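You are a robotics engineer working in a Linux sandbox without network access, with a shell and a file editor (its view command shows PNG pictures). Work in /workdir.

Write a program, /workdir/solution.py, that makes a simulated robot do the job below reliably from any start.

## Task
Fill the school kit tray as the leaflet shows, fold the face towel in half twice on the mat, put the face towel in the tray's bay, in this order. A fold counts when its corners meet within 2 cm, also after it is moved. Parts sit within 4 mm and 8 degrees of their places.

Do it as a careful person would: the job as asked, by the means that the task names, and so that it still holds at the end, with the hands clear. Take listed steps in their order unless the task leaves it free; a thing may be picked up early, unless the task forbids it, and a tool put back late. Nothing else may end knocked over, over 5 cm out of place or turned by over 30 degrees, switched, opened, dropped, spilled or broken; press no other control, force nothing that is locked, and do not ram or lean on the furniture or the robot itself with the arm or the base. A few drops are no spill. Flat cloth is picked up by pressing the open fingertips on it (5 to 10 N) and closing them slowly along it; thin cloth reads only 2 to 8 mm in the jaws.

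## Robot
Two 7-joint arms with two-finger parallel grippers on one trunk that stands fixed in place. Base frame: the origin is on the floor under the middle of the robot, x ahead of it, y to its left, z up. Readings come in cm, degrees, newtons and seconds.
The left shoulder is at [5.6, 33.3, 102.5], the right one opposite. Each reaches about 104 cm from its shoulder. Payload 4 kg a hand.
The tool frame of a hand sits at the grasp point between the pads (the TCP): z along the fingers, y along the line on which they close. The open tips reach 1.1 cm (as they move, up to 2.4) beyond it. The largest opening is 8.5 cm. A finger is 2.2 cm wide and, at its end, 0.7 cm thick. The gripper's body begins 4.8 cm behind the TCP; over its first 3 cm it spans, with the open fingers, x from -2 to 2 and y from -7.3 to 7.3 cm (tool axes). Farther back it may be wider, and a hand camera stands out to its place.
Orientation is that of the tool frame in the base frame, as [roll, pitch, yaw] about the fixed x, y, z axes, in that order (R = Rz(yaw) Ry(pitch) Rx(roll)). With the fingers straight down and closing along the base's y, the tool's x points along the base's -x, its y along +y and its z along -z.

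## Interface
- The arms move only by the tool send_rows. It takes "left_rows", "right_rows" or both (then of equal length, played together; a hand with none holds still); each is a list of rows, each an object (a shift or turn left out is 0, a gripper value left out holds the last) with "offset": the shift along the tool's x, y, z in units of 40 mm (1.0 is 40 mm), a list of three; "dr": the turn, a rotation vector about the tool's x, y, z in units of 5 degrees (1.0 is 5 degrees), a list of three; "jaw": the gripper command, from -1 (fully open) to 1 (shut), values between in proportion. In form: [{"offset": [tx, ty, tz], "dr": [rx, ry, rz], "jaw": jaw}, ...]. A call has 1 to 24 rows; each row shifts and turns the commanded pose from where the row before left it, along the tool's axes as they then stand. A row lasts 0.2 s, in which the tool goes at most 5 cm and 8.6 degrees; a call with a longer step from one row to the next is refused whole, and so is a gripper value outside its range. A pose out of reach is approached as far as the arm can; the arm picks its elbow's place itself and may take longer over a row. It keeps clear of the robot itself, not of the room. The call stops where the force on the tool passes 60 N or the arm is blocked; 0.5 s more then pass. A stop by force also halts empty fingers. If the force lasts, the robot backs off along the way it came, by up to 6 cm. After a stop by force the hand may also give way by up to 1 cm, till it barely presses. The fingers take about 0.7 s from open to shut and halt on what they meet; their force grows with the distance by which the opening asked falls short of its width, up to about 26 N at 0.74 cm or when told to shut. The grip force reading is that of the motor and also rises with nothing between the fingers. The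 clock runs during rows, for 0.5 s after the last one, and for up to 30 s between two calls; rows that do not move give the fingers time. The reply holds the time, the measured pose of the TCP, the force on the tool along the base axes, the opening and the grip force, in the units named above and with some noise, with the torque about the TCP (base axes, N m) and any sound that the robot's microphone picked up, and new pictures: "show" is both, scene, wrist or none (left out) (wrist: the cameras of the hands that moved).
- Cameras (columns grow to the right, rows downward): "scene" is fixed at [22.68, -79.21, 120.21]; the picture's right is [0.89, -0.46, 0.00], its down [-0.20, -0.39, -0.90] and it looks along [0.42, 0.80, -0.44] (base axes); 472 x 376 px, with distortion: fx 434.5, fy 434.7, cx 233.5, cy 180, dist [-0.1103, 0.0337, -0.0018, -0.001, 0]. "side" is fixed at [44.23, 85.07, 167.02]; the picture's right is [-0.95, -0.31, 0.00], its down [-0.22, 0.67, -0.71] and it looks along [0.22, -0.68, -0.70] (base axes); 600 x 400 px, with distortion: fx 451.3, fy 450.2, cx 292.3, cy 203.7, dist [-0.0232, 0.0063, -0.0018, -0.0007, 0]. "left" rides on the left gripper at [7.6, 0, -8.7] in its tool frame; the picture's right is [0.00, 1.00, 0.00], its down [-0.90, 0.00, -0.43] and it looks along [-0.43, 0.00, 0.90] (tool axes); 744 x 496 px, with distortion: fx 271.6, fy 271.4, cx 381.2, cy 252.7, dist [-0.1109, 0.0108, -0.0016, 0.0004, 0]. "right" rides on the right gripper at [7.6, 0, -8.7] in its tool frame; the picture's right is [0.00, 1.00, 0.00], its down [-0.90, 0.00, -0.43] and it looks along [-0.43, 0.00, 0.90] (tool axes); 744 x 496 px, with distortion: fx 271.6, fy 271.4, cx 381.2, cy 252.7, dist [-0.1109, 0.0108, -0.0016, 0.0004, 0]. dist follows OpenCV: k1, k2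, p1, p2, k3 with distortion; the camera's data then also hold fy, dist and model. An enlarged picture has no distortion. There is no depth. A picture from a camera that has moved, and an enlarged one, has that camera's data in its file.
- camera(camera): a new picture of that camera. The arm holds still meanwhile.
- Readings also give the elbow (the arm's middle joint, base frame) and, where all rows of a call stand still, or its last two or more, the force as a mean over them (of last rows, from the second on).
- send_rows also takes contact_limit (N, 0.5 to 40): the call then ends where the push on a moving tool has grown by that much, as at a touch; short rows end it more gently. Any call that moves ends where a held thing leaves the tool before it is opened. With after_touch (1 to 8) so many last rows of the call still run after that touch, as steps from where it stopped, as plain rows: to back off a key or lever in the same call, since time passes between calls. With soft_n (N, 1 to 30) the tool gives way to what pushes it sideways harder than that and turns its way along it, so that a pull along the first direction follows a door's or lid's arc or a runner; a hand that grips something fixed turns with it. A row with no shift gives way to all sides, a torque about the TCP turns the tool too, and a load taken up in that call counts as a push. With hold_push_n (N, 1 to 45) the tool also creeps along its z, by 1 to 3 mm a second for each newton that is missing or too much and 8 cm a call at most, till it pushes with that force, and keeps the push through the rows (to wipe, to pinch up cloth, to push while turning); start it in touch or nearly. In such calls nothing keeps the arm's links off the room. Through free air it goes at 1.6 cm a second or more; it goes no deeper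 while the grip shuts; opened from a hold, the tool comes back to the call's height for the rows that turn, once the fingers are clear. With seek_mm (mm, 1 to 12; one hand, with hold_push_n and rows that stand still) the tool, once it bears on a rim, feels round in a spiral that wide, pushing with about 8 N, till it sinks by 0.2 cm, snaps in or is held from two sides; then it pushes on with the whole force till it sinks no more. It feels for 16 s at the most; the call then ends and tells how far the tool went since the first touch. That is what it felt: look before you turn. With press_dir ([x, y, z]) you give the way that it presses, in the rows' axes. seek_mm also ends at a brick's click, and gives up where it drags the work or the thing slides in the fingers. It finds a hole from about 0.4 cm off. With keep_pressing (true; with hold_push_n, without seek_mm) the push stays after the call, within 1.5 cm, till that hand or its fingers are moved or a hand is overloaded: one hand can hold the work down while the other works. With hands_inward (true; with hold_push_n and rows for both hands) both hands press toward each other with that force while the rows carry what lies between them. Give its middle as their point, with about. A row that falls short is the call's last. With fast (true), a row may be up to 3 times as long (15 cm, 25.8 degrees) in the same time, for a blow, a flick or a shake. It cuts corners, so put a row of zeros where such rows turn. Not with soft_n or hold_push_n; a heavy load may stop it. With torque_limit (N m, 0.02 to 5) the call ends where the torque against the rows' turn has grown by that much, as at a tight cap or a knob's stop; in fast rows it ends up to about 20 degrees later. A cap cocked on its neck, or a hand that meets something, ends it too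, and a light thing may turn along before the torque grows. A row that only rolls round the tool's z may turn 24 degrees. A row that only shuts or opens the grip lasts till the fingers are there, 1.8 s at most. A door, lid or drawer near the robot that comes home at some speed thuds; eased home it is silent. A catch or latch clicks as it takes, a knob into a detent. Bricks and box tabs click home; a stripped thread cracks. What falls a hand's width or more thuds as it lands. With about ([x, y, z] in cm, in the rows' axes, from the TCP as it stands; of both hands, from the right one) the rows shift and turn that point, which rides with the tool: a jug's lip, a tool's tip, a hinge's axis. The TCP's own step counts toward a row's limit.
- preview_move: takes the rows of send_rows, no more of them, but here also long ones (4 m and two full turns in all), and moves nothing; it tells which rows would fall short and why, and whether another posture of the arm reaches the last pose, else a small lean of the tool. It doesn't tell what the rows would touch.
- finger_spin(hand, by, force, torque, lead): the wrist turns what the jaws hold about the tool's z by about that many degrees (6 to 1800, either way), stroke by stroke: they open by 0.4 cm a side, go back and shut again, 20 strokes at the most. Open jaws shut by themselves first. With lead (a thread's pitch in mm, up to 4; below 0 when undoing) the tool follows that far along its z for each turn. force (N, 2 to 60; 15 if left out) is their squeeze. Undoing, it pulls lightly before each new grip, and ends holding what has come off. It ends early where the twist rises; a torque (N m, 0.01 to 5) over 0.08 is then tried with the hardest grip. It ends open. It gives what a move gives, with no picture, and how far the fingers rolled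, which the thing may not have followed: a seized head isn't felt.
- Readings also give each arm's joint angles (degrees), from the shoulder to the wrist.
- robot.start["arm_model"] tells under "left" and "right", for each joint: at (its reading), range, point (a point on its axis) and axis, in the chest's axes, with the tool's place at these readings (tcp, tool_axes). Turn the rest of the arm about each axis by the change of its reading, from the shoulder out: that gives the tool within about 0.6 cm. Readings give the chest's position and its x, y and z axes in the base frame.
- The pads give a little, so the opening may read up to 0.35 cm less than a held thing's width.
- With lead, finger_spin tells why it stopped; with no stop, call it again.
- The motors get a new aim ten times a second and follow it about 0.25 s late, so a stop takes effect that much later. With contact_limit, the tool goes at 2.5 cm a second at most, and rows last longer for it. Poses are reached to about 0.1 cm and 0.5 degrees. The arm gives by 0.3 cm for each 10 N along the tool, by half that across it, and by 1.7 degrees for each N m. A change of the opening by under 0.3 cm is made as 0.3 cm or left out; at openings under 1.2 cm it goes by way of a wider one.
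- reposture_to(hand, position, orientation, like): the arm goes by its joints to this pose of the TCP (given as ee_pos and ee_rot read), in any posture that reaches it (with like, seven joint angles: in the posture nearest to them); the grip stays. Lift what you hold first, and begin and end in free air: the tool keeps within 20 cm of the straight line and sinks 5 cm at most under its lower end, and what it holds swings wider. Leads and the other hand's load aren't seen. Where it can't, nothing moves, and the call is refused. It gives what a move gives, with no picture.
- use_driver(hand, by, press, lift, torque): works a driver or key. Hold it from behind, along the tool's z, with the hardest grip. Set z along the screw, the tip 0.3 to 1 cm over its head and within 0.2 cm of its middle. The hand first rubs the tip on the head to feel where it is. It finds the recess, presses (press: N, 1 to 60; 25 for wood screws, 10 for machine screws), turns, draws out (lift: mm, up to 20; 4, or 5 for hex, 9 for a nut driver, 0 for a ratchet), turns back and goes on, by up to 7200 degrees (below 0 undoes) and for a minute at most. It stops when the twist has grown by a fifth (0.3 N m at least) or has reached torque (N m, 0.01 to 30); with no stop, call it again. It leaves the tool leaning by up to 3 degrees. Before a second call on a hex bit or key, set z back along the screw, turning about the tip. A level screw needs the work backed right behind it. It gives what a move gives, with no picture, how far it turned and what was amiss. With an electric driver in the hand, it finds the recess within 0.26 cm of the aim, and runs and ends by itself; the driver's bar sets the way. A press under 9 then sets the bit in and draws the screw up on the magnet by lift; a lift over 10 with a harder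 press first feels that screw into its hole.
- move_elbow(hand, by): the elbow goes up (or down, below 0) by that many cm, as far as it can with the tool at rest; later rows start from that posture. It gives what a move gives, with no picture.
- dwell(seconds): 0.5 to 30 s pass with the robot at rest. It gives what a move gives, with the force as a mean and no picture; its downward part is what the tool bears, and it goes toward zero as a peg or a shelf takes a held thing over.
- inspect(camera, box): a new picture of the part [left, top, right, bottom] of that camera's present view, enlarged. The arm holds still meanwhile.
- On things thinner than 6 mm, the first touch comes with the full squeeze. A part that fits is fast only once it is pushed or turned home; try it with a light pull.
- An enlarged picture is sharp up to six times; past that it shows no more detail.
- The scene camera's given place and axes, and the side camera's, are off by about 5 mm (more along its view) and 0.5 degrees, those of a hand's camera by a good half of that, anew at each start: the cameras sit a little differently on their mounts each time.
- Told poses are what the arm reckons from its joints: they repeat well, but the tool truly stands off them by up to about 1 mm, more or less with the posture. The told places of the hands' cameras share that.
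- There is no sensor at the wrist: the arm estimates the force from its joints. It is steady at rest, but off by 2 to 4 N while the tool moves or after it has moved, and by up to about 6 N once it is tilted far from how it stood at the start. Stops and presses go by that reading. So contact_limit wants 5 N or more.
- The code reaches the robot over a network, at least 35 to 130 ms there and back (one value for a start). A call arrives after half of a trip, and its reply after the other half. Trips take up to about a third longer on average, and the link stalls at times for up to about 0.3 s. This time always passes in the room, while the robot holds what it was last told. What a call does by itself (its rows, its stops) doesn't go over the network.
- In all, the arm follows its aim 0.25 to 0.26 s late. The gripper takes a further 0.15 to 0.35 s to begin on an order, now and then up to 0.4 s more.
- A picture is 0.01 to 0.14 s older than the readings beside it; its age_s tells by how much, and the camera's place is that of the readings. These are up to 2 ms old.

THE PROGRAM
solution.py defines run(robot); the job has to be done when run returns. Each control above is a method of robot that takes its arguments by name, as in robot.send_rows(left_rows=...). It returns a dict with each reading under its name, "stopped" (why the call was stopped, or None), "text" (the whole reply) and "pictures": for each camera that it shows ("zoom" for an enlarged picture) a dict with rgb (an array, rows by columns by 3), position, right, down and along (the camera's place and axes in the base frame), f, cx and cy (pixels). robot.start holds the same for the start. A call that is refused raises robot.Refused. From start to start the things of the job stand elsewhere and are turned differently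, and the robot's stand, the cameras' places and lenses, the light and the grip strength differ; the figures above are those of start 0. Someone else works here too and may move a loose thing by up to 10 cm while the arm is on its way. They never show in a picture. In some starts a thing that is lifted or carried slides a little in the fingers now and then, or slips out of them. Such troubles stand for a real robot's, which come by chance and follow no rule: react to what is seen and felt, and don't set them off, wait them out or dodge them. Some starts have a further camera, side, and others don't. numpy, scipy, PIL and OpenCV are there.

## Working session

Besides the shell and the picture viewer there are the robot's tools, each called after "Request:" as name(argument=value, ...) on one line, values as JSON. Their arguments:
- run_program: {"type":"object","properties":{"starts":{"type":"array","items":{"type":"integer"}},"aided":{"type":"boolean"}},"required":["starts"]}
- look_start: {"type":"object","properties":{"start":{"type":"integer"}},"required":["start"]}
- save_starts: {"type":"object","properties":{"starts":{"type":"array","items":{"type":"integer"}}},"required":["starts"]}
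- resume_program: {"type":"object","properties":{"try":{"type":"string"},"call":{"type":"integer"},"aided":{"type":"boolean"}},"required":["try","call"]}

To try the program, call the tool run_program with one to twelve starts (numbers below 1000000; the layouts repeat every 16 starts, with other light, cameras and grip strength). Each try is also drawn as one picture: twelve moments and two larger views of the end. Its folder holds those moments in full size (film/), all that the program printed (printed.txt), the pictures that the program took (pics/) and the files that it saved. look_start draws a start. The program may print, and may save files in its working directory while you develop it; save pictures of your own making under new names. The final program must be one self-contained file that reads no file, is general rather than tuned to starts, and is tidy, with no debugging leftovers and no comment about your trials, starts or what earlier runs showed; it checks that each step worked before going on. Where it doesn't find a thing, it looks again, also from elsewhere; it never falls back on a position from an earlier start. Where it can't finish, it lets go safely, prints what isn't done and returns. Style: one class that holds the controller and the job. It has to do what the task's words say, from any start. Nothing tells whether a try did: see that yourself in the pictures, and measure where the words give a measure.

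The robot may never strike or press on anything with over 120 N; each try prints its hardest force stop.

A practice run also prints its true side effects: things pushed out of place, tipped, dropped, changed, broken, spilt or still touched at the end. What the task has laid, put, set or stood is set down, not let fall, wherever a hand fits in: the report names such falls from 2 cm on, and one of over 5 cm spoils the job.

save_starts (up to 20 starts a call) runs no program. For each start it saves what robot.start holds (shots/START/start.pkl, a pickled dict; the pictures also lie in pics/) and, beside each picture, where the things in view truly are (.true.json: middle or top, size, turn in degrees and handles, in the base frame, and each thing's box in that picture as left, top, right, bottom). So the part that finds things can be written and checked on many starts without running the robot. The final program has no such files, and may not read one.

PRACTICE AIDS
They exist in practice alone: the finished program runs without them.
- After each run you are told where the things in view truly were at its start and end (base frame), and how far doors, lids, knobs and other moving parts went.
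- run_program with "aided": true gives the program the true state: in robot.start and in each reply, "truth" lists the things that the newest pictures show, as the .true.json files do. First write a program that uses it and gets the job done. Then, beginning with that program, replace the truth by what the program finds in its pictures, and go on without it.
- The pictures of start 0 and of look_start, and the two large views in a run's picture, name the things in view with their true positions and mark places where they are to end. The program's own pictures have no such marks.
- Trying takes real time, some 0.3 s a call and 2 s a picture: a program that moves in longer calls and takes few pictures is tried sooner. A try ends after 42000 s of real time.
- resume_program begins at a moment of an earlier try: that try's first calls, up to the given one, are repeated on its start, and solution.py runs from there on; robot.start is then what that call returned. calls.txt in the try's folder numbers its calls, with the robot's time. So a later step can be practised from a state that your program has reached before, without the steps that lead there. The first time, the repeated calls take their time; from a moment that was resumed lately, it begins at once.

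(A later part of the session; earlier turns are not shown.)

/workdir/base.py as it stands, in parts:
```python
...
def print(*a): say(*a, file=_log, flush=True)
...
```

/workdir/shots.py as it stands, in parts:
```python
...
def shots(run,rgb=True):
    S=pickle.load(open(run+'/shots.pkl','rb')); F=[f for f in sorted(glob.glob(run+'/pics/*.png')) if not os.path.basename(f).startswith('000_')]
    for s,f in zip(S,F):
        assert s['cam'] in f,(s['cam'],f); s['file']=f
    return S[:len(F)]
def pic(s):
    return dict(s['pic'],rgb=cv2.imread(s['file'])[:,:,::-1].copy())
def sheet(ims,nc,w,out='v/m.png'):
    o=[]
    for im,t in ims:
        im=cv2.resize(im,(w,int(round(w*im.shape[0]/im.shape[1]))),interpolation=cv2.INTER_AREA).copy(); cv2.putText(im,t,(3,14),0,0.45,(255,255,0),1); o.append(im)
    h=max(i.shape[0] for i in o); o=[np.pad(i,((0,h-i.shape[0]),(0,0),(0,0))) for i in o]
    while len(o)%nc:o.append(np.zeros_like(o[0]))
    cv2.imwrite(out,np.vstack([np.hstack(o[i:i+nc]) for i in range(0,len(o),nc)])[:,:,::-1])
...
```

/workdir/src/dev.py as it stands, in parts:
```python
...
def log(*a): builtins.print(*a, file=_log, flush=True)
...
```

```bash
cd /workdir; cat shots.py tg.py ts4.py ts5.py ts3.py tm.py; ls runs | tail -30
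```

```text
import pickle,glob,cv2,numpy as np,os
def shots(run,rgb=True):
    S=pickle.load(open(run+'/shots.pkl','rb')); F=[f for f in sorted(glob.glob(run+'/pics/*.png')) if not os.path.basename(f).startswith('000_')]
    for s,f in zip(S,F):
        assert s['cam'] in f,(s['cam'],f); s['file']=f
    return S[:len(F)]
def pic(s):
    return dict(s['pic'],rgb=cv2.imread(s['file'])[:,:,::-1].copy())
def sheet(ims,nc,w,out='v/m.png'):
    o=[]
    for im,t in ims:
        im=cv2.resize(im,(w,int(round(w*im.shape[0]/im.shape[1]))),interpolation=cv2.INTER_AREA).copy(); cv2.putText(im,t,(3,14),0,0.45,(255,255,0),1); o.append(im)
    h=max(i.shape[0] for i in o); o=[np.pad(i,((0,h-i.shape[0]),(0,0),(0,0))) for i in o]
    while len(o)%nc:o.append(np.zeros_like(o[0]))
    cv2.imwrite(out,np.vstack([np.hstack(o[i:i+nc]) for i in range(0,len(o),nc)])[:,:,::-1])
if __name__=='__main__':
    import sys
    S={s['n']:s for s in shots(sys.argv[1])}
    sheet([(pic(S[int(n)])['rgb'],'%s %s'%(n,S[int(n)]['tag'])) for n in sys.argv[4:]],int(sys.argv[2]),int(sys.argv[3]))
import sys,glob
from shots import *
# tg.py ncols width run starts(comma) tags...
nc,w,run,starts=sys.argv[1:5]; ims=[]
for st in starts.split(','):
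    S=shots('runs/%s_start%s'%(run,st))
    for tag in sys.argv[5:]:
        tag,_,k=tag.partition(':')
        m=[s for s in S if s['tag'].replace(' ','_')==tag]
        if m: ims.append((pic(m[int(k or 0)])['rgb'],'%s %s'%(st,tag)))
sheet(ims,int(nc),int(w))
from ts import *
# per run: fold 1 offsets, corners after fold 2, after the slide, and at the end (in the folded towel's axes)
rows=[]
for d in dirs(sys.argv[1:]):
    try: L=open(d+'/log.txt').read().split('\n')
    except FileNotFoundError: continue
    T=[(m[1],np.array(ast.literal_eval(m[2])),i) for i,l in enumerate(L) for m in [re.match(r'TOWEL (\S+) (\[\[.*\]\])',l)] if m]
    last=lambda tag:[t for t in T if t[0]==tag]
    if not last('seen1.8'): continue
    C0=last('seen0.5')[-1][1]; C1=last('seen1.0')[-1][1]; C2=last('seen1.8')[0][1]
    edges=[(i,(i+1)%4) for i in range(4) if np.linalg.norm(C1[i]-C1[(i+1)%4])>20]
    mv=max(edges,key=lambda e:C1[list(e),2].sum()); rest=[k for k in range(4) if k not in mv]; m2=np.linalg.norm(C2-C1,axis=1)
    t0,t1=sorted(mv,key=lambda k:m2[k]); b3,b2=sorted(rest,key=lambda k:m2[k])
    ex=u((C1[b3]-C1[b2])[:2]); ey=np.array([-ex[1],ex[0]]); ey*=np.sign(ey@(C0[b3]-C0[t0])[:2]); R=np.c_[ex,ey]; hand=np.sign(np.linalg.det(R))
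    f1=['%s%s'%(c[t0]-c[b3],c[t1]-c[b2]) for t in last('seen1.0') for c in [t[1][:,:2]@R]]; seq=[]
    for _,C,i in last('seen1.8'):
        k=re.search(r'cloth \[\s*(\S+)\s+(\S+).* yaw (\S+)',L[i-1]); mid=np.array([float(k[1]),float(k[2])])
        dg=np.median(C[:,:2],0)-mid; a=np.degrees(np.arctan2(dg[1],dg[0]))-45*hand; y=float(k[3]); a=np.radians(a+((y-a+45)%90-45))
        F=np.array([[np.cos(a),-np.sin(a)*hand],[np.sin(a),np.cos(a)*hand]]); c=(C[[t0,t1,b2,b3],:2]-C[b3,:2])@F
        seq.append(('%s%s%s %.1f'%(*c[:3],spread(C)),c[:3].ravel(),spread(C)))
    P=next((eval(l[2:]) for l in L if l.startswith('P ')),{}); st=int(d.split('start')[1])
    print(d[5:8],'%3d L%-2d'%(st,st%16),*['%s=%g'%(k,P.get(k,np.nan)) for k in sys.argv[1:] if not k[0].isdigit()],'f1',*f1[-1:],'n%d'%len(f1),'| f2',seq[0][0],'| %.1f |'%seq[-2][2] if len(seq)>2 else '|',seq[-1][0],'w',*[l.split()[-1] for l in L if l.startswith(('CLAMP','LAYERS')) and len(l.split())==2][:-1])
    rows.append((hand,np.r_[seq[0][1],seq[-1][1]]))
for h in (-1,1):
    A=np.array([r for k,r in rows if k==h])
    if len(A): print('hand',h,len(A),'median',np.median(A,0),'sd',A.std(0))
from ts import *
from scipy.spatial.transform import Rotation
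# second pinch: where it was, relative to the true layers, and what it caught
for d in dirs(sys.argv[1:]):
    try: L=open(d+'/log.txt').read().split('\n')
    except FileNotFoundError: continue
    k=[i for i,l in enumerate(L) if l.startswith('PINCH') and ',' not in l]
    T=[(m[1],np.array(ast.literal_eval(m[2])),i) for i,l in enumerate(L) for m in [re.match(r'TOWEL (\S+) (\[\[.*\]\])',l)] if m]
    if not k or not [t for t in T if t[0]=='seen1.0']: continue
    C0=[t for t in T if t[0]=='seen0.5'][-1][1]; C1=[t for t in T if t[0]=='seen1.0'][0][1]
    i=k[0]; rows=[re.match(r'\d+ t\d+ send (\d+) (\w) \[(.*?)\] F \[(.*?)\] w (\S+)',l) for l in L]
    pre=[r for r in rows[:i] if r][-2:]; post=[r for r in rows[i:] if r][:3]
    p=np.array(pre[1][3].split(),float); o=np.argsort(np.linalg.norm(C1[:,:2]-p[:2],axis=1))
    c1,c2=sorted(o[:2],key=lambda j:-C1[j,2]); far=C1[o[2:]].mean(0)
    ex=u((far-C1[[c1,c2]].mean(0))[:2]); ey=np.array([-ex[1],ex[0]]); ey*=np.sign(ey@(C1[c2,:2]-p[:2])); R=np.c_[ex,ey]
    P=next((eval(l[2:]) for l in L if l.startswith('P ')),{})
    w=[float(r[5]) for r in post if float(r[5])<2]
    print(d[5:8],'%3s'%d.split('start')[1],'h%+d'%np.sign(np.linalg.det(R)),pre[1][2],'from c1',(p-C1[c1])[:2]@R,'c2',(p-C1[c2])[:2]@R,'z%.1f'%(p[2]-73),*['%s=%g'%(k,P.get(k,np.nan)) for k in sys.argv[1:] if not k[0].isdigit()],'w',pre[1][5],*w[:2][-1:],'LOST' if min(w+[float(pre[1][5])])<.5 else '')
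import sys,re,ast,glob,numpy as np
from scipy.spatial.transform import Rotation
np.set_printoptions(suppress=True,precision=1,linewidth=200)
# corners (sorted bottom to top at the last look before clamping) in the table-edge frame, for each tag
run=sys.argv[1]; want=sys.argv[2:]
for d in sorted(glob.glob('runs/%s_start*'%run)):
    if want and d.split('start')[1] not in want: continue
    try: L=open(d+'/log.txt').read().split('\n')
    except FileNotFoundError: continue
    tr=[l for l in L if l.startswith('   tray')]
    if not tr: continue
    m=re.search(r'tray \[\s*(\S+)\s+(\S+).* yaw (\S+)',tr[0]); p=np.array([float(m[1]),float(m[2]),73]); R=Rotation.from_euler('z',float(m[3]),degrees=True).as_matrix()
    k=[i for i,l in enumerate(L) if l.startswith('STOW')]
    if not k: continue
    print(d,L[k[0]],*[l for l in L if l.startswith(('SLID','CLAMP'))])
    T=[re.match(r'TOWEL (\S+) (\[\[.*\]\]) (\S+) .* spread (\S+)',l) for l in L[k[0]-3:]]; T=[t for t in T if t]
    order=None
    for t in T:
        C=(np.array(ast.literal_eval(t[2]))-p)@R+[18.9,0,0]
        if order is None: order=np.argsort(C[:,2])
        print('   %-8s'%t[1],*C[order],t[4])
import sys,re
src=open('solution.py').read().split('\nimport pickle, time, builtins')[0]; exec(src)
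from shots import *
def view_of(s): p=pic(s); return View(p,camera_pose(p),[])
PAL=dict(beige=(200,190,150),mat=(30,110,70),pink=(255,150,190),teal=(0,170,190),white=(255,255,255),brown=(130,80,30),yellow=(255,220,0),red=(255,0,0),green=(0,255,0),blue=(0,0,255),purple=(150,0,200))
def paint(v):
    o=np.zeros_like(v.rgb)
    for k,m in v.colours.items(): o[m]=PAL[k]
    return o
if __name__=='__main__':
    ims=[]
    for a in sys.argv[1:]:
        run,st,n=a.split(':'); S=shots('runs/%s_start%s'%(run,st)); s=S[-1] if n=='last' else [x for x in S if x['n']==int(n)][0]
        v=view_of(s); ims+=[(v.rgb,a),(paint(v),'')]
    sheet(ims,2,744)
036_start42
036_start45
036_start46
036_start51
036_start52
036_start61
037_start21
037_start34
037_start35
037_start36
037_start39
037_start41
037_start42
037_start45
037_start46
037_start51
037_start52
037_start61
038_start200
038_start201
038_start202
038_start203
038_start204
038_start205
038_start206
038_start207
038_start208
038_start209
038_start210
038_start214
```

```bash
cd /workdir; sed -i "s|sorted(glob.glob(run+'/pics/\*.png'))|sorted(glob.glob(run+'/pics/*.png'),key=lambda f:int(os.path.basename(f).split('_')[0]))|" shots.py; ls runs/038_start201/pics | tail -3; python - <<'E'
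from shots import *
ims=[]
for r in ('037_start41','038_start201','038_start214'):
    S=shots('runs/'+r); m=[s for s in S if s['tag']=='corner']
    for k in (-3,-1): ims.append((pic(m[k])['rgb'],'%s %d'%(r,m[k]['n'])))
sheet(ims,2,744)
E
python ts4.py 038; python ts5.py 038; grep -h CORNER runs/038_start201/log.txt runs/038_start214/log.txt runs/037_start41/log.txt
```

```text
406_right.png
407_zoom.json
407_zoom.png
038 200 L8  f1 [ 0.6  0.1][ 0.5 -1.1] n2 | f2 [ 0.5  0.3][ 1.5  0.1][ 0.5  1.0] 1.5 | 1.6 | [ 0.5  0.3][ 1.4 -0.6][ 0.3  0.3] 1.5 w 0.72 0.43 1.01 0.77 0.77 0.89
038 201 L9  f1 [-0.0 -0.1][ 1.7 -0.5] n1 | f2 [-0.0 -0.1][ 0.4 -2.2][-0.3 -1.7] 2.2 | 2.0 | [-0.0 -0.8][-0.6 -2.6][-1.6 -1.3] 2.7 w 0.92 0.82 0.82 1.06
038 202 L10 f1 [ 1.0  0.2][ 1.7 -0.1] n1 | f2 [ 1.0  0.2][ 0.3  0.7][ 0.2  0.7] 1.0 | 1.1 | [ 1.3  0.0][ 0.6  0.1][ 0.2  0.2] 1.3 w 0.8 0.71 0.71 0.88
038 203 L11 f1 [ 0.9  0.2][ 1.5  0.9] n1 | f2 [ 0.9  0.2][ 0.6  0.4][-0.7 -1.0] 2.0 | 1.8 | [ 1.0 -0.3][ 0.6 -0.7][-1.1 -1.8] 2.6 w 0.79 0.77 0.77 0.96
038 204 L12 f1 [ 0.5  0.1][ 0.2 -1.2] n2 | f2 [ 0.4  0.3][ 1.6 -0.0][ 0.2  1.2] 1.9 | 1.8 | [ 0.5 -0.6][ 1.7 -1.6][ 0.1 -0.7] 2.3 w 0.49 0.43 0.88 0.85 0.85 0.95
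038 205 L13 f1 [ 0.3  0.3][ 1.8 -0.4] n1 | f2 [ 0.3  0.3][ 0.1  0.3][-0.7  0.8] 1.1 | 0.8 | [ 0.4  0.0][ 0.2 -0.6][-0.8 -0.1] 1.2 w 1.01 0.84 0.84 1.05
038 206 L14 f1 [ 0.9  0.1][ 1.6 -0.0] n1 | f2 [ 0.9  0.1][ 0.5  0.6][ 0.3  0.4] 0.9 | 1.1 | [ 1.1  0.0][ 0.7  0.0][ 0.3 -0.2] 1.1 w 0.71 0.64 0.64 0.99
038 207 L15 f1 [ 1.0  0.3][ 1.5 -0.2] n2 | f2 [ 0.8  0.3][ 1.4  0.8][-0.1  1.3] 1.6 | 1.5 | [ 0.8 -1.3][ 1.4 -1.6][ 0.0 -1.1] 2.1 w 0.4 0.8 0.72 0.72 0.85
038 208 L0  f1 [ 0.3  0.3][ 1.6 -0.1] n1 | f2 [ 0.3  0.4][-0.2  0.6][-0.9  1.1] 1.4 | 1.2 | [ 0.3  0.1][-0.1 -0.1][-1.0  0.4] 1.3 w 0.84 0.76 0.76 1.04
038 209 L1  f1 [ 0.1 -0.2][-0.3 -0.3] n2 | f2 [-0.0 -0.1][ 0.4  1.0][-4.6  2.1] 5.1 | 4.2 | [ 0.2 -0.8][ 0.6 -0.5][-3.0  1.1] 3.9 w 0.6 0.48 0.64 0.52 0.52 0.81 0.85
038 214 L6  f1 [ 0.1 -0.2][ 1.8 -0.1] n1 | f2 [ 0.1 -0.1][-0.0 -1.5][-0.3 -1.6] 1.7 | 1.2 | [ 0.4 -0.7][-0.3 -2.7][-1.1 -2.1] 2.7 w 0.88 0.85 0.85 1.04
hand -1 9 median [ 0.5  0.3  0.5  0.6 -0.1  1.0  0.5  0.0  0.6 -0.6  0.0 -0.1] sd [ 0.3  0.1  0.6  0.3  1.5  0.8  0.4  0.5  0.6  0.6  1.0  0.8]
hand 1 2 median [ 0.0 -0.1  0.2 -1.8 -0.3 -1.7  0.2 -0.8 -0.5 -2.6 -1.3 -1.7] sd [ 0.0  0.0  0.2  0.3  0.0  0.0  0.2  0.1  0.1  0.0  0.3  0.4]
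038 200 h-1 R from c1 [ 1.0 -6.7] c2 [ 3.0 -7.1] z3.1 w 0.72 0.43 LOST
038 201 h+1 L from c1 [ 1.3 -7.1] c2 [ 3.0 -7.6] z3.1 w 0.92 0.82 
038 202 h-1 R from c1 [ 1.4 -7.1] c2 [ 3.1 -7.2] z3.2 w 0.8 0.71 
038 203 h-1 R from c1 [ 1.2 -7.2] c2 [ 2.7 -6.2] z3.1 w 0.79 0.77 
038 204 h-1 R from c1 [ 1.1 -6.9] c2 [ 3.0 -6.9] z3.2 w 0.49 0.43 LOST
038 205 h-1 L from c1 [ 1.1 -6.7] c2 [ 2.8 -7.2] z3.2 w 1.01 0.84 
038 206 h-1 L from c1 [ 1.1 -7.1] c2 [ 2.7 -7.1] z3.2 w 0.71 0.64 
038 207 h-1 L from c1 [ 1.1 -7.0] c2 [ 2.8 -7.3] z3.0 w 0.4 0.4 LOST
038 208 h-1 R from c1 [ 1.4 -6.9] c2 [ 3.0 -7.0] z3.2 w 0.84 0.76 
038 209 h-1 R from c1 [ 1.1 -7.0] c2 [ 2.8 -7.1] z3.1 w 0.6 0.48 LOST
038 214 h+1 L from c1 [ 1.3 -7.1] c2 [ 3.1 -7.2] z3.1 w 0.88 0.85 
   CORNER left -1 -1.0 vs expected [-0.05  0.1   0.  ] vs truth (2, array([ 0.16, -0.16]))
   CORNER right -1 1.0 vs expected [-0.18  0.06  0.  ] vs truth (1, array([ 0.14, -0.17]))
   CORNER left 1 -1.0 vs expected [-0.32  0.86  0.  ] vs truth (3, array([ 0.08, -0.27]))
   CORNER right 1 1.0 vs expected [-0.49  1.09  0.  ] vs truth (0, array([ 0.03, -0.17]))
   CORNER left 1 1.0 vs expected [-0.12 -0.08  0.  ] vs truth (2, array([0.46, 0.01])) (3, array([ 0.45, -0.13]))
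   CORNER left -1 1.0 vs expected [-0.09 -0.15  0.  ] vs truth (0, array([ 0.28, -0.07])) (1, array([-1.46,  0.4 ]))
   CORNER left 1 1.0 vs expected [-2.7 -1.3  0. ] vs truth (2, array([ 0.26, -1.37])) (3, array([ 0.25, -1.65]))
   CORNER left -1 -1.0 vs expected [-0.13  0.14  0.  ] vs truth (2, array([ 0.1 , -0.14]))
   CORNER right -1 1.0 vs expected [-0.1   0.02  0.  ] vs truth (1, array([ 0.19, -0.06]))
   CORNER left 1 -1.0 vs expected [-0.1   0.62  0.  ] vs truth (3, array([ 0.14, -0.21]))
   CORNER right 1 1.0 vs expected [0.03 0.73 0.  ] vs truth (0, array([-0.  , -0.27]))
   CORNER left 1 1.0 vs expected [-0.   -0.02  0.  ] vs truth (2, array([0.5 , 0.27])) (3, array([0.57, 0.06]))
   CORNER left -1 1.0 vs expected [-0.15  0.32  0.  ] vs truth (0, array([0.25, 0.32])) (1, array([-1.52,  0.46]))
   CORNER left 1 1.0 vs expected [-2.44 -1.1   0.  ] vs truth (2, array([ 0.26, -0.93])) (3, array([ 0.41, -1.21]))
   CORNER left -1 -1.0 vs expected [0.03 0.09 0.  ] vs truth (2, array([ 0.09, -0.17]))
   CORNER right -1 1.0 vs expected [-0.04  0.11  0.  ] vs truth (1, array([ 0.14, -0.09]))
   CORNER left 1 -1.0 vs expected [-0.18  0.99  0.  ] vs truth (3, array([ 0.03, -0.2 ]))
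   CORNER right 1 1.0 vs expected [-0.58  1.25  0.  ] vs truth (0, array([ 0.02, -0.16]))
   CORNER left 1 1.0 vs expected [ 0.08 -0.26  0.  ] vs truth (2, array([0.73, 0.48])) (3, array([ 1.22, -0.42]))
   CORNER left -1 1.0 vs expected [ 0.01 -0.07  0.  ] vs truth (0, array([ 0.41, -0.04])) (1, array([-1.62,  0.35]))
   CORNER left 1 1.0 vs expected [-2.12 -0.6   0.  ] vs truth (2, array([0.59, 0.17])) (3, array([ 1.09, -0.72]))
```

View /workdir/v/m.png

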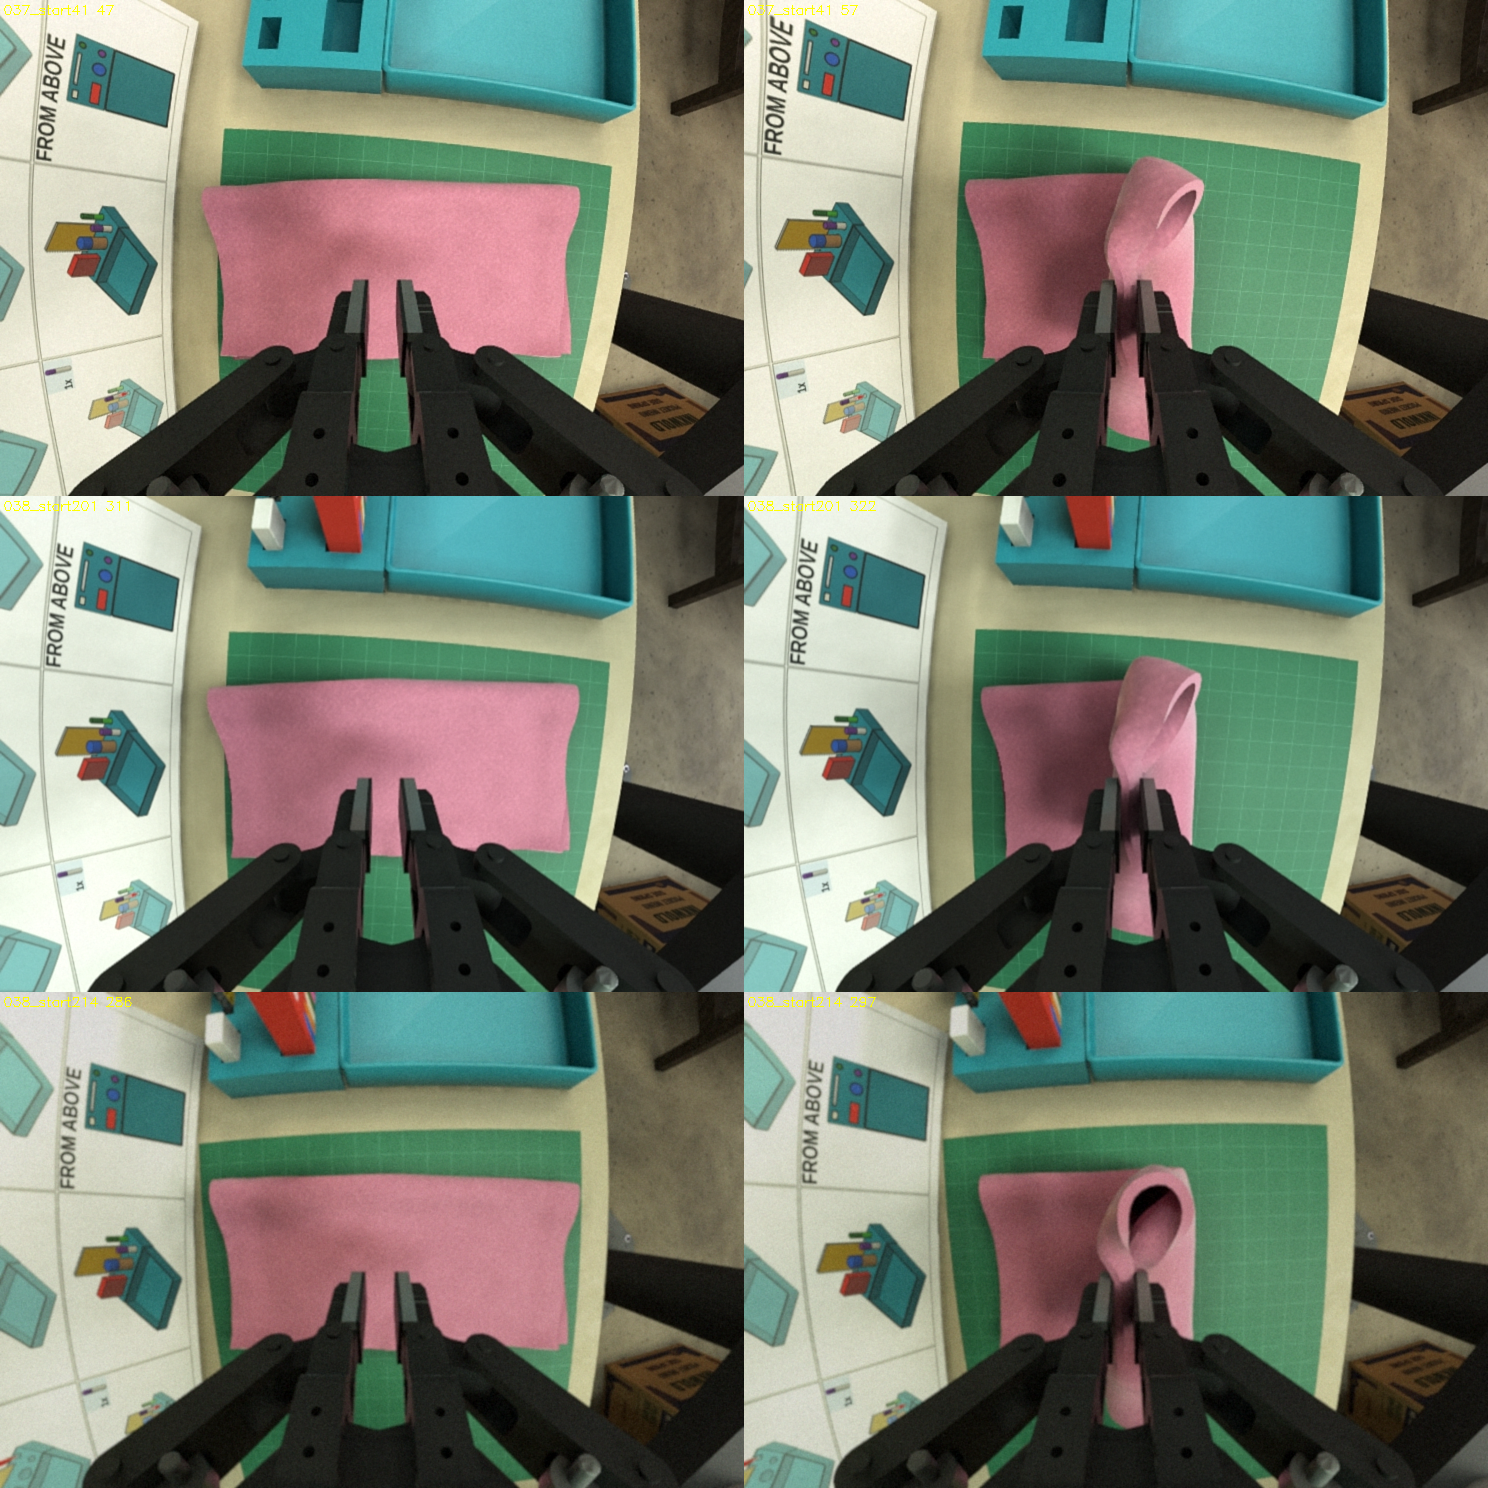

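```bash
cd /workdir; python ts4.py 037; python ts5.py 037 036; python - <<'E'
import re,glob,numpy as np
for d in sorted(glob.glob('runs/03[678]_*')):
    L=[l for l in open(d+'/log.txt') if 'CORNER' in l][-3:]
    def parse(l):
        v=np.array(re.search(r'expected \[(.*?)\]',l)[1].split(),float)[:2]
        return v,{int(i):np.array(eval(a)) for i,a in re.findall(r'\((\d), array\((\[.*?\])\)\)',l)}
    if len(L)<3: continue
    (a,A),(b,B)=parse(L[0]),parse(L[2])
    print(d[5:],L[0].split()[1:4],'meas',np.round(b-a,1),'true',[np.round(b-B[i]-a+A[i],1).tolist() for i in A if i in B],'err before',[np.round(v,1).tolist() for v in A.values()])
E
```

```text
037  21 L5  f1 [ 0.3  0.2][ 1.5 -0.1] n1 | f2 [ 0.3  0.3][ 0.2  0.3][-0.8  0.8] 1.2 | 1.1 | [ 0.8  0.5][ 0.7  0.2][-0.2  0.6] 1.0 w
037  34 L2  f1 [ 0.3 -0.1][ 1.9 -0.0] n1 | f2 [ 0.4  0.1][ 0.6 -0.4][ 0.4 -0.6] 0.7 | 0.5 | [ 0.3  0.0][ 0.2 -0.4][-0.6 -0.2] 0.9 w
037  35 L3  f1 [ 0.2  0.7][ 1.4 -0.7] n1 | f2 [ 0.1  0.9][ 0.4  0.1][-1.4  0.7] 1.9 | 1.8 | [ 0.2  0.5][ 0.5 -0.5][-1.1 -0.1] 1.7 w
037  36 L4  f1 [ 0.6  0.2][ 1.6  0.0] n1 | f2 [ 0.6  0.3][ 0.1 -0.5][-16.6  3.8] 17.5 | [ 0.6  0.3][ 0.1 -0.5][-16.6  3.8] 17.5 w
037  39 L7  f1 [ 0.2 -0.5][ 2.1 -0.1] n1 | f2 [ 0.3 -0.3][ 0.4 -0.7][-0.3 -0.3] 0.8 | 0.8 | [ 0.2 -0.3][-0.0 -1.1][-1.2 -0.5] 1.3 w
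037  41 L9  f1 [ 0.5 -0.9][ 2.0 -0.4] n1 | f2 [ 0.6 -0.7][ 0.4 -0.8][ 0.3 -0.7] 0.9 | 0.7 | [ 0.2 -0.6][-0.1 -1.1][-0.6 -0.5] 1.1 w
037  42 L10 f1 [-0.0  0.6][ 1.0 -0.2] n1 | f2 [-0.0  0.7][-0.1  0.0][-1.6  0.2] 1.7 | 1.3 | [ 0.5  0.8][ 0.5 -0.6][-0.9 -0.5] 1.9 w
037  45 L13 f1 [ 0.1 -0.2][ 1.0 -0.2] n1 | f2 [ 0.1 -0.2][ 0.1 -0.5][-1.2 -0.7] 1.4 | 1.2 | [ 0.4 -0.1][ 0.5 -1.1][-0.8 -1.4] 1.8 w
037  46 L14 f1 [ 0.4  0.0][ 1.3  0.1] n1 | f2 [ 0.4  0.1][ 0.6 -0.5][-0.8 -0.8] 1.5 | 1.3 | [ 0.5  0.1][ 0.8 -1.1][-0.5 -1.0] 1.5 w
037  51 L3  f1 [-0.3  0.8][ 1.2 -0.4] n1 | f2 [-0.2  1.1][ 0.1  0.6][-1.2  1.1] 1.7 | 1.4 | [-0.2  0.9][ 0.1 -0.2][-1.1  0.4] 1.3 w
037  61 L13 f1 [-0.0  0.1][ 1.0 -0.5] n1 | f2 [-0.0  0.1][ 1.2 -0.5][ 0.0 -0.1] 1.3 | 1.7 | [ 0.4  0.7][ 1.6 -0.4][ 0.4  0.1] 1.6 w
hand -1 8 median [ 0.1  0.3  0.2 -0.2 -1.2  0.4  0.4  0.5  0.5 -0.5 -0.8  0.0] sd [ 0.2  0.4  0.4  0.4  5.2  1.4  0.3  0.3  0.4  0.4  5.3  1.5]
hand 1 3 median [ 0.4 -0.3  0.4 -0.7  0.3 -0.6  0.2 -0.3 -0.0 -1.1 -0.6 -0.5] sd [ 0.1  0.3  0.1  0.2  0.3  0.1  0.0  0.3  0.1  0.3  0.3  0.1]
037  21 h-1 L from c1 [ 0.9 -7.0] c2 [ 2.4 -7.1] z3.1 w 0.68 0.6 
037  34 h+1 L from c1 [ 0.6 -7.0] c2 [ 2.6 -7.0] z3.1 w 0.84 0.84 
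037  35 h-1 R from c1 [ 1.2 -6.4] c2 [ 2.6 -7.1] z3.1 w 0.76 0.67 
037  36 h-1 R from c1 [ 1.2 -7.1] c2 [ 2.8 -7.1] z3.0 w 0.67 0.43 LOST
037  39 h+1 L from c1 [ 0.6 -7.1] c2 [ 2.6 -7.2] z3.1 w 0.65 0.6 
037  41 h+1 L from c1 [ 1.0 -7.2] c2 [ 3.0 -7.6] z3.2 w 0.88 0.85 
037  42 h-1 R from c1 [ 1.7 -6.8] c2 [ 2.7 -7.1] z3.1 w 0.79 0.68 
037  45 h-1 L from c1 [ 1.3 -7.0] c2 [ 2.3 -7.1] z3.2 w 0.86 0.74 
037  46 h-1 L from c1 [ 1.0 -6.9] c2 [ 2.3 -6.8] z3.2 w 0.77 0.68 
037  51 h-1 R from c1 [ 1.7 -6.8] c2 [ 2.9 -7.2] z3.1 w 0.73 0.63 
037  61 h-1 L from c1 [ 1.4 -6.7] c2 [ 2.4 -7.2] z3.2 w 0.77 0.68 
036  21 h-1 L from c1 [ 0.4 -6.9] c2 [ 2.3 -7.2] z3.0 w 1.04 0.96 
036  34 h+1 L from c1 [ 0.4 -7.1] c2 [ 2.6 -7.0] z3.1 w 0.76 0.68 
036  35 h-1 R from c1 [ 1.0 -8.5] c2 [ 2.7 -8.7] z3.1 w 0.71 0.63 
036  36 h-1 R from c1 [ 1.0 -6.9] c2 [ 2.6 -7.3] z3.0 w 0.93 0.84 
036  39 h+1 L from c1 [ 0.3 -8.7] c2 [ 2.6 -8.5] z3.1 w 0.47 0.47 LOST
036  41 h+1 L from c1 [ 0.5 -7.2] c2 [ 2.9 -7.2] z3.3 w 0.65 0.53 
036  42 h-1 R from c1 [ 0.4 -8.5] c2 [ 2.7 -8.8] z3.0 w 0.73 0.64 
036  45 h-1 L from c1 [ 0.9 -7.0] c2 [ 2.4 -7.1] z3.2 w 1.05 1.01 
036  46 h-1 L from c1 [ 0.5 -8.3] c2 [ 2.4 -8.7] z3.2 w 0.68 0.64 
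036  51 h-1 L from c1 [ 0.4 -8.5] c2 [ 2.4 -8.8] z3.1 w 1.05 1.01 
036  52 h-1 R from c1 [ 0.6 -7.2] c2 [ 2.7 -7.2] z3.2 w 0.65 0.51 
036  61 h-1 L from c1 [ 1.1 -8.2] c2 [ 2.5 -8.7] z3.1 w 0.88 0.71 
036_start21 ['left', '1', '-1.0'] meas [-1.6 -0.1] true [[-1.7, -0.2], [-1.6, -0.2]] err before [[0.3, -0.4], [1.0, -0.2]]
036_start34 ['left', '1', '1.0'] meas [-2.3  0.2] true [[-2.2, 0.1], [-2.2, 0.1]] err before [[0.4, 0.1], [1.1, -0.0]]
036_start35 ['right', '1', '-1.0'] meas [-1.4  0.1] true [[-1.4, 0.1], [-1.4, 0.1]] err before [[0.2, -0.1], [0.8, -0.8]]
036_start36 ['right', '1', '-1.0'] meas [-1.4 -0.1] true [[-1.3, -0.0], [-1.3, -0.1]] err before [[0.3, -0.6], [0.8, -0.0]]
036_start39 ['left', '1', '1.0'] meas [-2.   0.2] true [[-2.0, -0.0], [-2.0, 0.1]] err before [[0.1, -1.2], [0.6, -1.4]]
036_start41 ['left', '1', '1.0'] meas [-2.4  0. ] true [[-2.3, 0.0], [-2.3, 0.0]] err before [[0.8, 0.3], [1.6, -0.4]]
036_start42 ['right', '1', '-1.0'] meas [-2.3 -0.1] true [[-2.3, -0.2], [-2.2, -0.1]] err before [[0.3, -0.1], [0.6, -0.5]]
036_start45 ['left', '1', '-1.0'] meas [-1.4  0.1] true [[-1.4, 0.1], [-1.4, 0.1]] err before [[0.2, -0.0], [0.5, -0.2]]
036_start46 ['left', '1', '-1.0'] meas [-1.5  0.5] true [[-1.4, 0.5], [-1.4, 0.6]] err before [[0.3, -0.1], [1.0, -0.2]]
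036_start51 ['left', '1', '-1.0'] meas [-1.5  0.3] true [[-1.5, 0.3], [-1.5, 0.3]] err before [[0.4, -0.0], [1.1, -0.0]]
036_start52 ['right', '1', '-1.0'] meas [-1.5  0.1] true [[-1.4, 0.2], [-1.4, 0.1]] err before [[0.5, 0.1], [1.1, -0.0]]
036_start61 ['left', '1', '-1.0'] meas [-2.2  0.3] true [[-2.1, 0.4], [-2.2, 0.3]] err before [[0.4, -0.5], [0.6, 0.0]]
037_start21 ['left', '1', '-1.0'] meas [-1.8 -0.4] true [[-1.7, -0.3], [-1.8, -0.3]] err before [[0.4, -0.0], [0.7, -0.2]]
037_start34 ['left', '1', '1.0'] meas [-2.1 -0.3] true [[-2.1, -0.2], [-2.1, -0.2]] err before [[0.4, 0.2], [0.8, 0.1]]
037_start35 ['right', '1', '-1.0'] meas [-1.6 -0.3] true [[-1.6, -0.2], [-1.6, -0.2]] err before [[0.3, 0.0], [0.4, -0.7]]
037_start36 ['right', '1', '-1.0'] meas [-1.7 -0.4] true [[-1.6, -0.3], [-1.8, -0.3]] err before [[0.5, 0.1], [1.0, -0.1]]
037_start39 ['left', '1', '1.0'] meas [-2.1  0. ] true [[-1.9, 0.0], [-2.0, 0.1]] err before [[0.4, 0.1], [0.6, -0.4]]
037_start41 ['left', '1', '1.0'] meas [-2.2 -0.3] true [[-2.1, -0.0], [-2.1, -0.0]] err before [[0.7, 0.5], [1.2, -0.4]]
037_start42 ['right', '1', '-1.0'] meas [-2.  -0.3] true [[-2.0, -0.3], [-2.0, -0.3]] err before [[0.2, -0.0], [0.2, -0.6]]
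037_start45 ['left', '1', '-1.0'] meas [-1.6  0.1] true [[-1.5, 0.1], [-1.6, 0.0]] err before [[0.2, -0.4], [0.3, -0.2]]
037_start46 ['left', '1', '-1.0'] meas [-1.7  0. ] true [[-1.7, -0.1], [-1.7, -0.1]] err before [[0.4, -0.2], [0.8, -0.2]]
037_start51 ['right', '1', '-1.0'] meas [-2.2 -0.4] true [[-2.2, -0.4], [-2.2, -0.3]] err before [[0.5, -0.0], [0.2, -0.9]]
037_start52 ['right', '-1', '-1.0'] meas [1.  0.4] true [] err before [[-0.1, 0.1]]
037_start61 ['left', '1', '-1.0'] meas [-2.  -0.1] true [[-2.0, -0.1], [-2.0, -0.2]] err before [[0.3, -0.1], [0.3, -0.2]]
038_start200 ['right', '1', '-1.0'] meas [-2.1 -0.5] true [[-2.1, -0.5], [-2.0, -0.4]] err before [[0.3, -0.1], [0.9, -0.2]]
038_start201 ['left', '1', '1.0'] meas [-2.6 -1.2] true [[-2.4, 0.2], [-2.4, 0.3]] err before [[0.5, 0.0], [0.4, -0.1]]
038_start202 ['right', '1', '-1.0'] meas [-2.6 -0.1] true [[-2.6, -0.1], [-2.6, -0.0]] err before [[0.3, 0.1], [1.3, -0.1]]
038_start203 ['right', '1', '-1.0'] meas [-1.5 -0.3] true [[-1.5, -0.3], [-1.5, -0.3]] err before [[0.1, 0.1], [1.0, -0.1]]
038_start204 ['right', '1', '-1.0'] meas [-2.1 -0.1] true [[-1.9, -0.2], [-1.9, -0.1]] err before [[0.5, -0.2], [1.0, -0.3]]
038_start205 ['left', '1', '-1.0'] meas [-2.8  0.2] true [[-2.7, 0.2], [-2.7, 0.2]] err before [[0.4, -0.1], [0.8, -0.4]]
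038_start206 ['left', '1', '-1.0'] meas [-2.2 -0.1] true [[-2.1, -0.1], [-2.1, -0.1]] err before [[0.4, 0.1], [1.2, -0.0]]
038_start207 ['right', '1', '-1.0'] meas [-0.9 -0.3] true [[-0.9, -0.3], [-0.7, -0.2]] err before [[0.3, -0.1], [1.3, -0.3]]
038_start208 ['right', '1', '-1.0'] meas [-2.3 -0.1] true [[-2.2, -0.0], [-2.2, -0.0]] err before [[0.5, -0.0], [0.8, -0.4]]
038_start209 ['right', '1', '-1.0'] meas [-1.5  0.1] true [[-1.5, 0.1], [-1.4, 0.1]] err before [[0.3, -0.3], [0.4, -0.1]]
038_start214 ['left', '1', '1.0'] meas [-2.4 -1.1] true [[-2.2, 0.1], [-2.3, 0.2]] err before [[0.5, 0.3], [0.6, 0.1]]
```

```bash
cd /workdir; grep -v "^      err\|^[0-9]* t[0-9]" runs/038_start210/log.txt | cut -c1-200 | head -90; ls runs/038_start210; cat runs/038_start210/printed.txt | head -20
```

```text
P {}
4 picture left 
6 picture right 
      fit support 0.30 [1.37 0.14 0.23] [0.03 0.   0.71] 0.5s
      fit support 0.37 [0.4  0.04 0.08] [-0.02 -0.01  0.22] 0.2s
      fit support 0.84 [-1.67  0.14 -0.27] [ 0.    0.01 -0.32] 0.2s
      fit support 0.85 [-0.19  0.07  0.23] [ 0.03 -0.02  0.44] 0.2s
      fit support 0.30 [-0.15  0.12  0.24] [0.03 0.01 0.6 ] 0.2s
      fit support 0.37 [-0.98  0.07  0.19] [-0.01 -0.01  0.13] 0.2s
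      fit support 0.84 [-0.2   0.16 -0.18] [ 0.    0.01 -0.45] 0.2s
      fit support 0.86 [ 0.97 -0.02  0.44] [ 0.02 -0.02  0.3 ] 0.2s
   tray [79.62 21.84 73.  ] yaw 45.5 tilt 0.0 err [0.71 0.87] 0.5
== calibrate real 65
10 picture zoom calibrate
      fit support 0.74 [-0.07  0.06 -0.58] [-0.   -0.01 -0.04] 0.2s
   mount right [ 0.07 -0.06  0.58] [0.   0.01 0.04]
== calibrate real 103
15 picture zoom calibrate
      fit support 0.77 [-0.09  0.08  0.16] [-0.01 -0.01 -0.05] 0.2s
   mount left [ 0.09 -0.08 -0.16] [0.01 0.01 0.05]
17 picture zoom calibrate
      fit support 0.96 [-1.13 -0.16 -0.17] [ 0.06  0.04 -0.35] 0.4s
   tray [78.9  20.97 73.  ] yaw 45.1 tilt 0.0 err [-0.03  0.02] 0.1
== survey real 120
20 picture left survey
23 picture left survey
   locate highlighter 0.93 [30.08 62.39 72.99] yaw 6.6 tilt 0.1
   locate glue stick 0.59 [25.8  58.32 73.  ] yaw -20.0 tilt 0.0
   locate notebook 0.74 [51.08 68.98 73.34] yaw 48.5 tilt 0.1
   locate pencil tube 0.86 [35.88 51.65 72.96] yaw 113.5 tilt 0.0
   locate crayon box 0.91 [32.55 72.08 72.82] yaw 89.1 tilt 0.3
   locate eraser 0.50 [27.96 68.37 72.97] yaw 22.2 tilt 0.0
26 picture left survey
   locate eraser 0.27 [36.11 52.86 73.  ] yaw 24.3 tilt 0.0
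29 picture left survey
   locate eraser 0.00 None
32 picture left survey
   locate eraser 0.88 [86.22 11.01 73.  ] yaw 44.8 tilt 0.0
   found highlighter [30.08 62.39 72.99] yaw 6.6 tilt 0.1 | centre err [-0.13 -0.01 -0.01] true tilt 0 yaw -19.0
   found glue stick [25.8  58.32 73.  ] yaw -20.0 tilt 0.0 | centre err [-0.1  -0.08  0.05] true tilt 0 yaw -82.0
   found notebook [51.08 68.98 73.34] yaw 48.5 tilt 0.1 | centre err [-0.41  0.08  0.04] true tilt 90 yaw -42.0
   found pencil tube [35.88 51.65 72.96] yaw 113.5 tilt 0.0 | centre err [-0.12 -0.05 -0.04] true tilt 0 yaw -53.0
   found crayon box [32.55 72.08 72.82] yaw 89.1 tilt 0.3 | centre err [-0.15  0.05 -0.13] true tilt 0 yaw 179.0
   found eraser [86.22 11.01 73.  ] yaw 44.8 tilt 0.0 | centre err [ 58.12 -57.29   0.  ] true tilt 0 yaw -66.0
== shift real 221
35 picture zoom shift
      fit support 0.94 [0.1  0.03 0.03] [ 0.09  0.01 -0.36] 0.4s
   tray [78.9  21.11 73.  ] yaw 44.8 tilt 0.0 err [-0.05  0.18] -0.2
   tray [71.14 13.17 73.  ] yaw 45.1 tilt 0.0 err [-0.09  0.13] 0.1
43 picture zoom shift
      fit support 0.92 [ 0.16 -0.07  0.05] [ 0.08  0.   -0.31] 0.2s
   tray [71.26 13.27 73.  ] yaw 44.8 tilt 0.0 err [0.02 0.25] -0.2
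PLAN notebook 1 left lean 20 az -41->-45 skew 0
== take notebook real 305
46 picture left take notebook
      fit support 0.83 [0.23 0.17 0.  ] [ 0.06 -0.02 -0.91] 0.1s
48 picture zoom take notebook
      fit support 0.73 [ 0.39 -0.    0.01] [ 0.01  0.03 -0.67] 0.1s
== insert real 351
56 picture zoom insert
58 picture zoom insert
      fit support 1.00 [-0.11  0.03 -0.03] [ 0.01 -0.01  0.23] 0.2s
   tray [71.19 13.19 73.  ] yaw 45.1 tilt 0.0 err [-0.04  0.15] 0.1
      fit support 0.94 [ 0.01 -0.04 -0.08] [ 0.3   0.16 -0.01] 0.6s
      fit support 0.81 [-0.01 -0.   -0.05] [-0.15 -0.46 -0.11] 0.1s
   HELD notebook [80.66 22.87 79.01] yaw 45.1 tilt 0.7 | centre err [-0.05  0.03  0.11] true tilt 90 yaw -45.0 change [-0.    0.    0.05] [0.15 0.46 0.11]
63 picture zoom insert
65 picture zoom insert
      fit support 1.00 [-0.01 -0.03 -0.05] [ 0.01 -0.01 -0.03] 0.1s
   tray [71.2  13.16 73.  ] yaw 45.0 tilt 0.0 err [-0.03  0.13] 0.0
      fit support 0.93 [ 0.01 -0.05 -0.09] [ 0.33  0.15 -0.06] 0.2s
      fit support 0.77 [-0.01 -0.    0.08] [ 0.08 -0.02 -0.01] 0.1s
   HELD notebook [80.75 22.73 75.46] yaw 45.1 tilt 0.0 | centre err [-0.05  0.03  0.06] true tilt 90 yaw -45.0 change [ 0.01 -0.   -0.08] [-0.08  0.02  0.01]
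== check seat real 443
71 picture zoom check seat
73 picture zoom check seat
      fit support 1.00 [ 0.03  0.03 -0.02] [0.03 0.   0.03] 0.1s
      fit support 0.93 [0.2  0.06 0.22] [ 0.02 -0.04 -0.04] 0.3s
      fit support 0.80 [ 0.02 -0.02  0.04] [0.38 0.22 0.1 ] 0.1s
   tray [71.2  13.16 73.  ] yaw 45.0 tilt 0.0 err [-0.03  0.13] 0.0
RESULT notebook [80.74 22.71 73.4 ] yaw 45.0 tilt 0.0 | centre err [-0.16  0.01  0.  ] true tilt 90 yaw -45.0
PLAN eraser 9 left lean 27 az -45->-44 skew 0
== take eraser real 468
77 picture left take eraser
      fit support 0.00 [-0.01  0.01  0.  ] [-0. -0. -0.] 0.1s
Traceback (most recent call last):
  File "solution.py", line 1806, in f
    try: return getattr(KitPacker, name)(self, *a)
                ~~~~~~~~~~~~~~~~~~~~~~~~^^^^^^^^^^
  File "solution.py", line 1302, in put_in
calls.txt
film
film.png
log.txt
pics
printed.txt
shots.pkl
solution.py
[1: the eraser is not where it was] [unwind] [1: the left arm cannot get there] [unwind] [1: the left arm cannot get there] [unwind] [1: the left arm cannot get there] [unwind] [1: the left arm cannot get there] [unwind] [1: the left arm cannot get there] [unwind] [1: the left arm cannot get there] [unwind] Not done: fill the tray; fold the towel; put the towel in the bay (the left arm cannot get there).
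```

```bash
cd /workdir; awk '/== recover/{n++} n==1' runs/038_start210/log.txt | grep -v "^      err" | cut -c1-260 | head -70; python shots.py runs/038_start210 2 744 20 23 26 32
```

```text
== recover the eraser is not where it was real 477
78 t147 send 18 L [ 43.17  52.07 100.24] F [0.0, -0.5, -0.4] w 2.83 0.0 q [-52, 14, -26, 102, 2, 57, 26] 
79 t151 send 19 R [67.16  8.81 94.74] F [3.1, -0.3, -0.7] w 8.53 0.1 q [33, 44, 4, 69, -15, 37, 23] 
81 picture zoom recover
      fit support 0.85 [ 0.1  -0.01  0.23] [ 0.02 -0.07  0.03] 0.3s
   tray [71.28 13.23 73.  ] yaw 45.0 tilt 0.0 err [0.05 0.19] 0.0
== examine eraser [86.22 11.01 75.8 ] real 502
82 t157 send 19 R [ 43.27 -52.19  99.73] F [0.2, 1.3, -1.2] w 8.53 0.0 q [-12, 12, 24, 104, -13, 58, 41] 
83 t161 send 18 L [81.32  4.11 92.81] F [-0.6, -0.7, 0.4] w 8.53 0.0 q [16, 61, -21, 35, 25, 61, -15] 
85 picture zoom examine
86 t165 send 8 L [71.75 14.93 92.62] F [0.3, -1.1, -1.0] w 8.53 0.0 q [2, 42, -24, 76, 26, 41, -18] 
88 picture zoom examine
89 t168 send 8 L [85.52 19.51 92.59] F [-0.1, -0.4, 0.1] w 8.53 0.1 q [2, 62, -25, 35, 23, 61, -1] 
91 picture zoom examine
   locate eraser 0.00 None
   locate eraser 0.00 None
   examined False
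92 t197 send 17 L [42.93 52.09 99.91] F [-0.2, -2.5, -0.3] w 8.53 0.0 q [-58, 14, -33, 103, 4, 56, 25] 
93 t202 send 19 R [71.13  6.1  97.97] F [-1.5, 0.2, -2.0] w 8.53 0.0 q [29, 45, 4, 60, -17, 46, 27] 
95 picture right examine
   locate eraser 0.42 [83.87  5.09 74.1 ] yaw 80.3 tilt 90.0
   locate eraser 0.42 [83.87  5.09 74.1 ] yaw 80.3 tilt 90.0
== examine eraser [86.63  4.62 74.1 ] real 653
96 t209 send 19 R [ 43.28 -52.16  99.71] F [-0.9, -0.4, 0.6] w 8.53 0.1 q [-12, 12, 24, 104, -13, 57, 42] 
97 t214 send 19 L [81.02 -2.   92.42] F [-0.4, -0.1, -1.5] w 8.53 0.0 q [22, 67, -25, 22, 28, 68, -12] 
99 picture zoom examine
100 t218 send 8 L [72.38  9.63 92.42] F [-0.1, -1.1, -0.6] w 8.53 0.0 q [5, 46, -28, 71, 30, 44, -19] 
102 picture zoom examine
103 t221 send 8 L [86.39 13.13 92.28] F [0.2, -0.9, -0.2] w 8.53 0.0 q [9, 68, -26, 22, 24, 68, 1] 
105 picture zoom examine
   locate eraser 0.00 None
   locate eraser 0.00 None
   examined False
106 t236 send 14 L [69.7  23.1  98.08] F [-0.1, -0.8, -0.4] w 8.53 0.0 q [24, 40, 3, 70, 32, 61, -80] 
108 picture left examine
   locate eraser 0.78 [90.95  6.44 73.  ] yaw 48.1 tilt 0.0
   locate eraser 0.43 [88.33  8.95 74.11] yaw 46.2 tilt 90.0
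== examine eraser [90.95  6.44 75.8 ] real 762
109 t246 send 14 L [85.42 -0.28 92.58] F [-0.1, -0.3, -0.9] w 8.53 0.1 q [20, 69, -23, 21, 26, 61, -11] 
111 picture zoom examine
112 t250 send 8 L [76.56 10.89 92.47] F [-0.3, 0.6, -0.5] w 8.53 0.1 q [7, 50, -25, 61, 27, 48, -15] 
114 picture zoom examine
115 t253 send 8 L [90.22 15.   92.58] F [1.7, -0.2, 0.2] w 8.53 0.1 q [7, 69, -26, 20, 24, 62, 0] 
117 picture zoom examine
   locate eraser 0.00 None
   locate eraser 0.00 None
   examined False
118 t263 send 14 L [50.6  26.68 97.91] F [-1.7, -1.4, -1.2] w 8.53 0.1 q [31, 17, 4, 110, 39, 51, -98] 
120 picture left examine
   locate eraser 0.72 [27.97 68.09 73.05] yaw 23.0 tilt 0.0
   locate eraser 0.45 [89.45  7.75 74.11] yaw 48.3 tilt 90.0
== examine eraser [27.97 68.09 75.85] real 839
121 t274 send 14 L [33.19 61.36 92.5 ] F [-0.9, -1.7, -2.3] w 8.53 0.0 q [-27, 8, 15, 131, 16, 18, -31] 
123 picture zoom examine
124 t277 send 8 L [21.38 56.02 92.58] F [-0.2, -1.8, -0.3] w 8.53 0.0 q [-52, -8, 3, 145, 5, 20, -8]  left hand out of reach, approached as far as the arm can: row 6 (row 6: joint 4 at its end (1 is at the shoulder); short by 1.4 cm and 2.0 degrees)
== unwind real 866
125 t278 send 2 L [21.38 56.05 97.87] F [-1.8, -1.5, -1.6] w 8.53 0.1 q [-50, -15, 3, 137, 4, 35, -7] 
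126 t280 send 8 L [ 45.88  36.38 106.41] F [-3.3, -1.2, -1.8] w 8.53 0.0 q [-25, 15, -26, 88, 7, 79, -10] 
127 t282 repo 0 L [ 45.85  36.43 106.51] F [-0.6, -1.2, -3.3] w 8.53 0.1 q [-6, 13, 0, 88, 0, 79, 0] 
128 t285 send 13 L [22.33 53.86 93.66] F [-0.7, -2.4, -1.3] w 8.53 0.1 q [-40, -12, 6, 145, 13, 25, -18]  left hand out of reach, approached as far as the arm can: row 10 (row 10: joint 4 at its end (1 is at the shoulder); short by 3.0 cm and 5.0 degrees)
```

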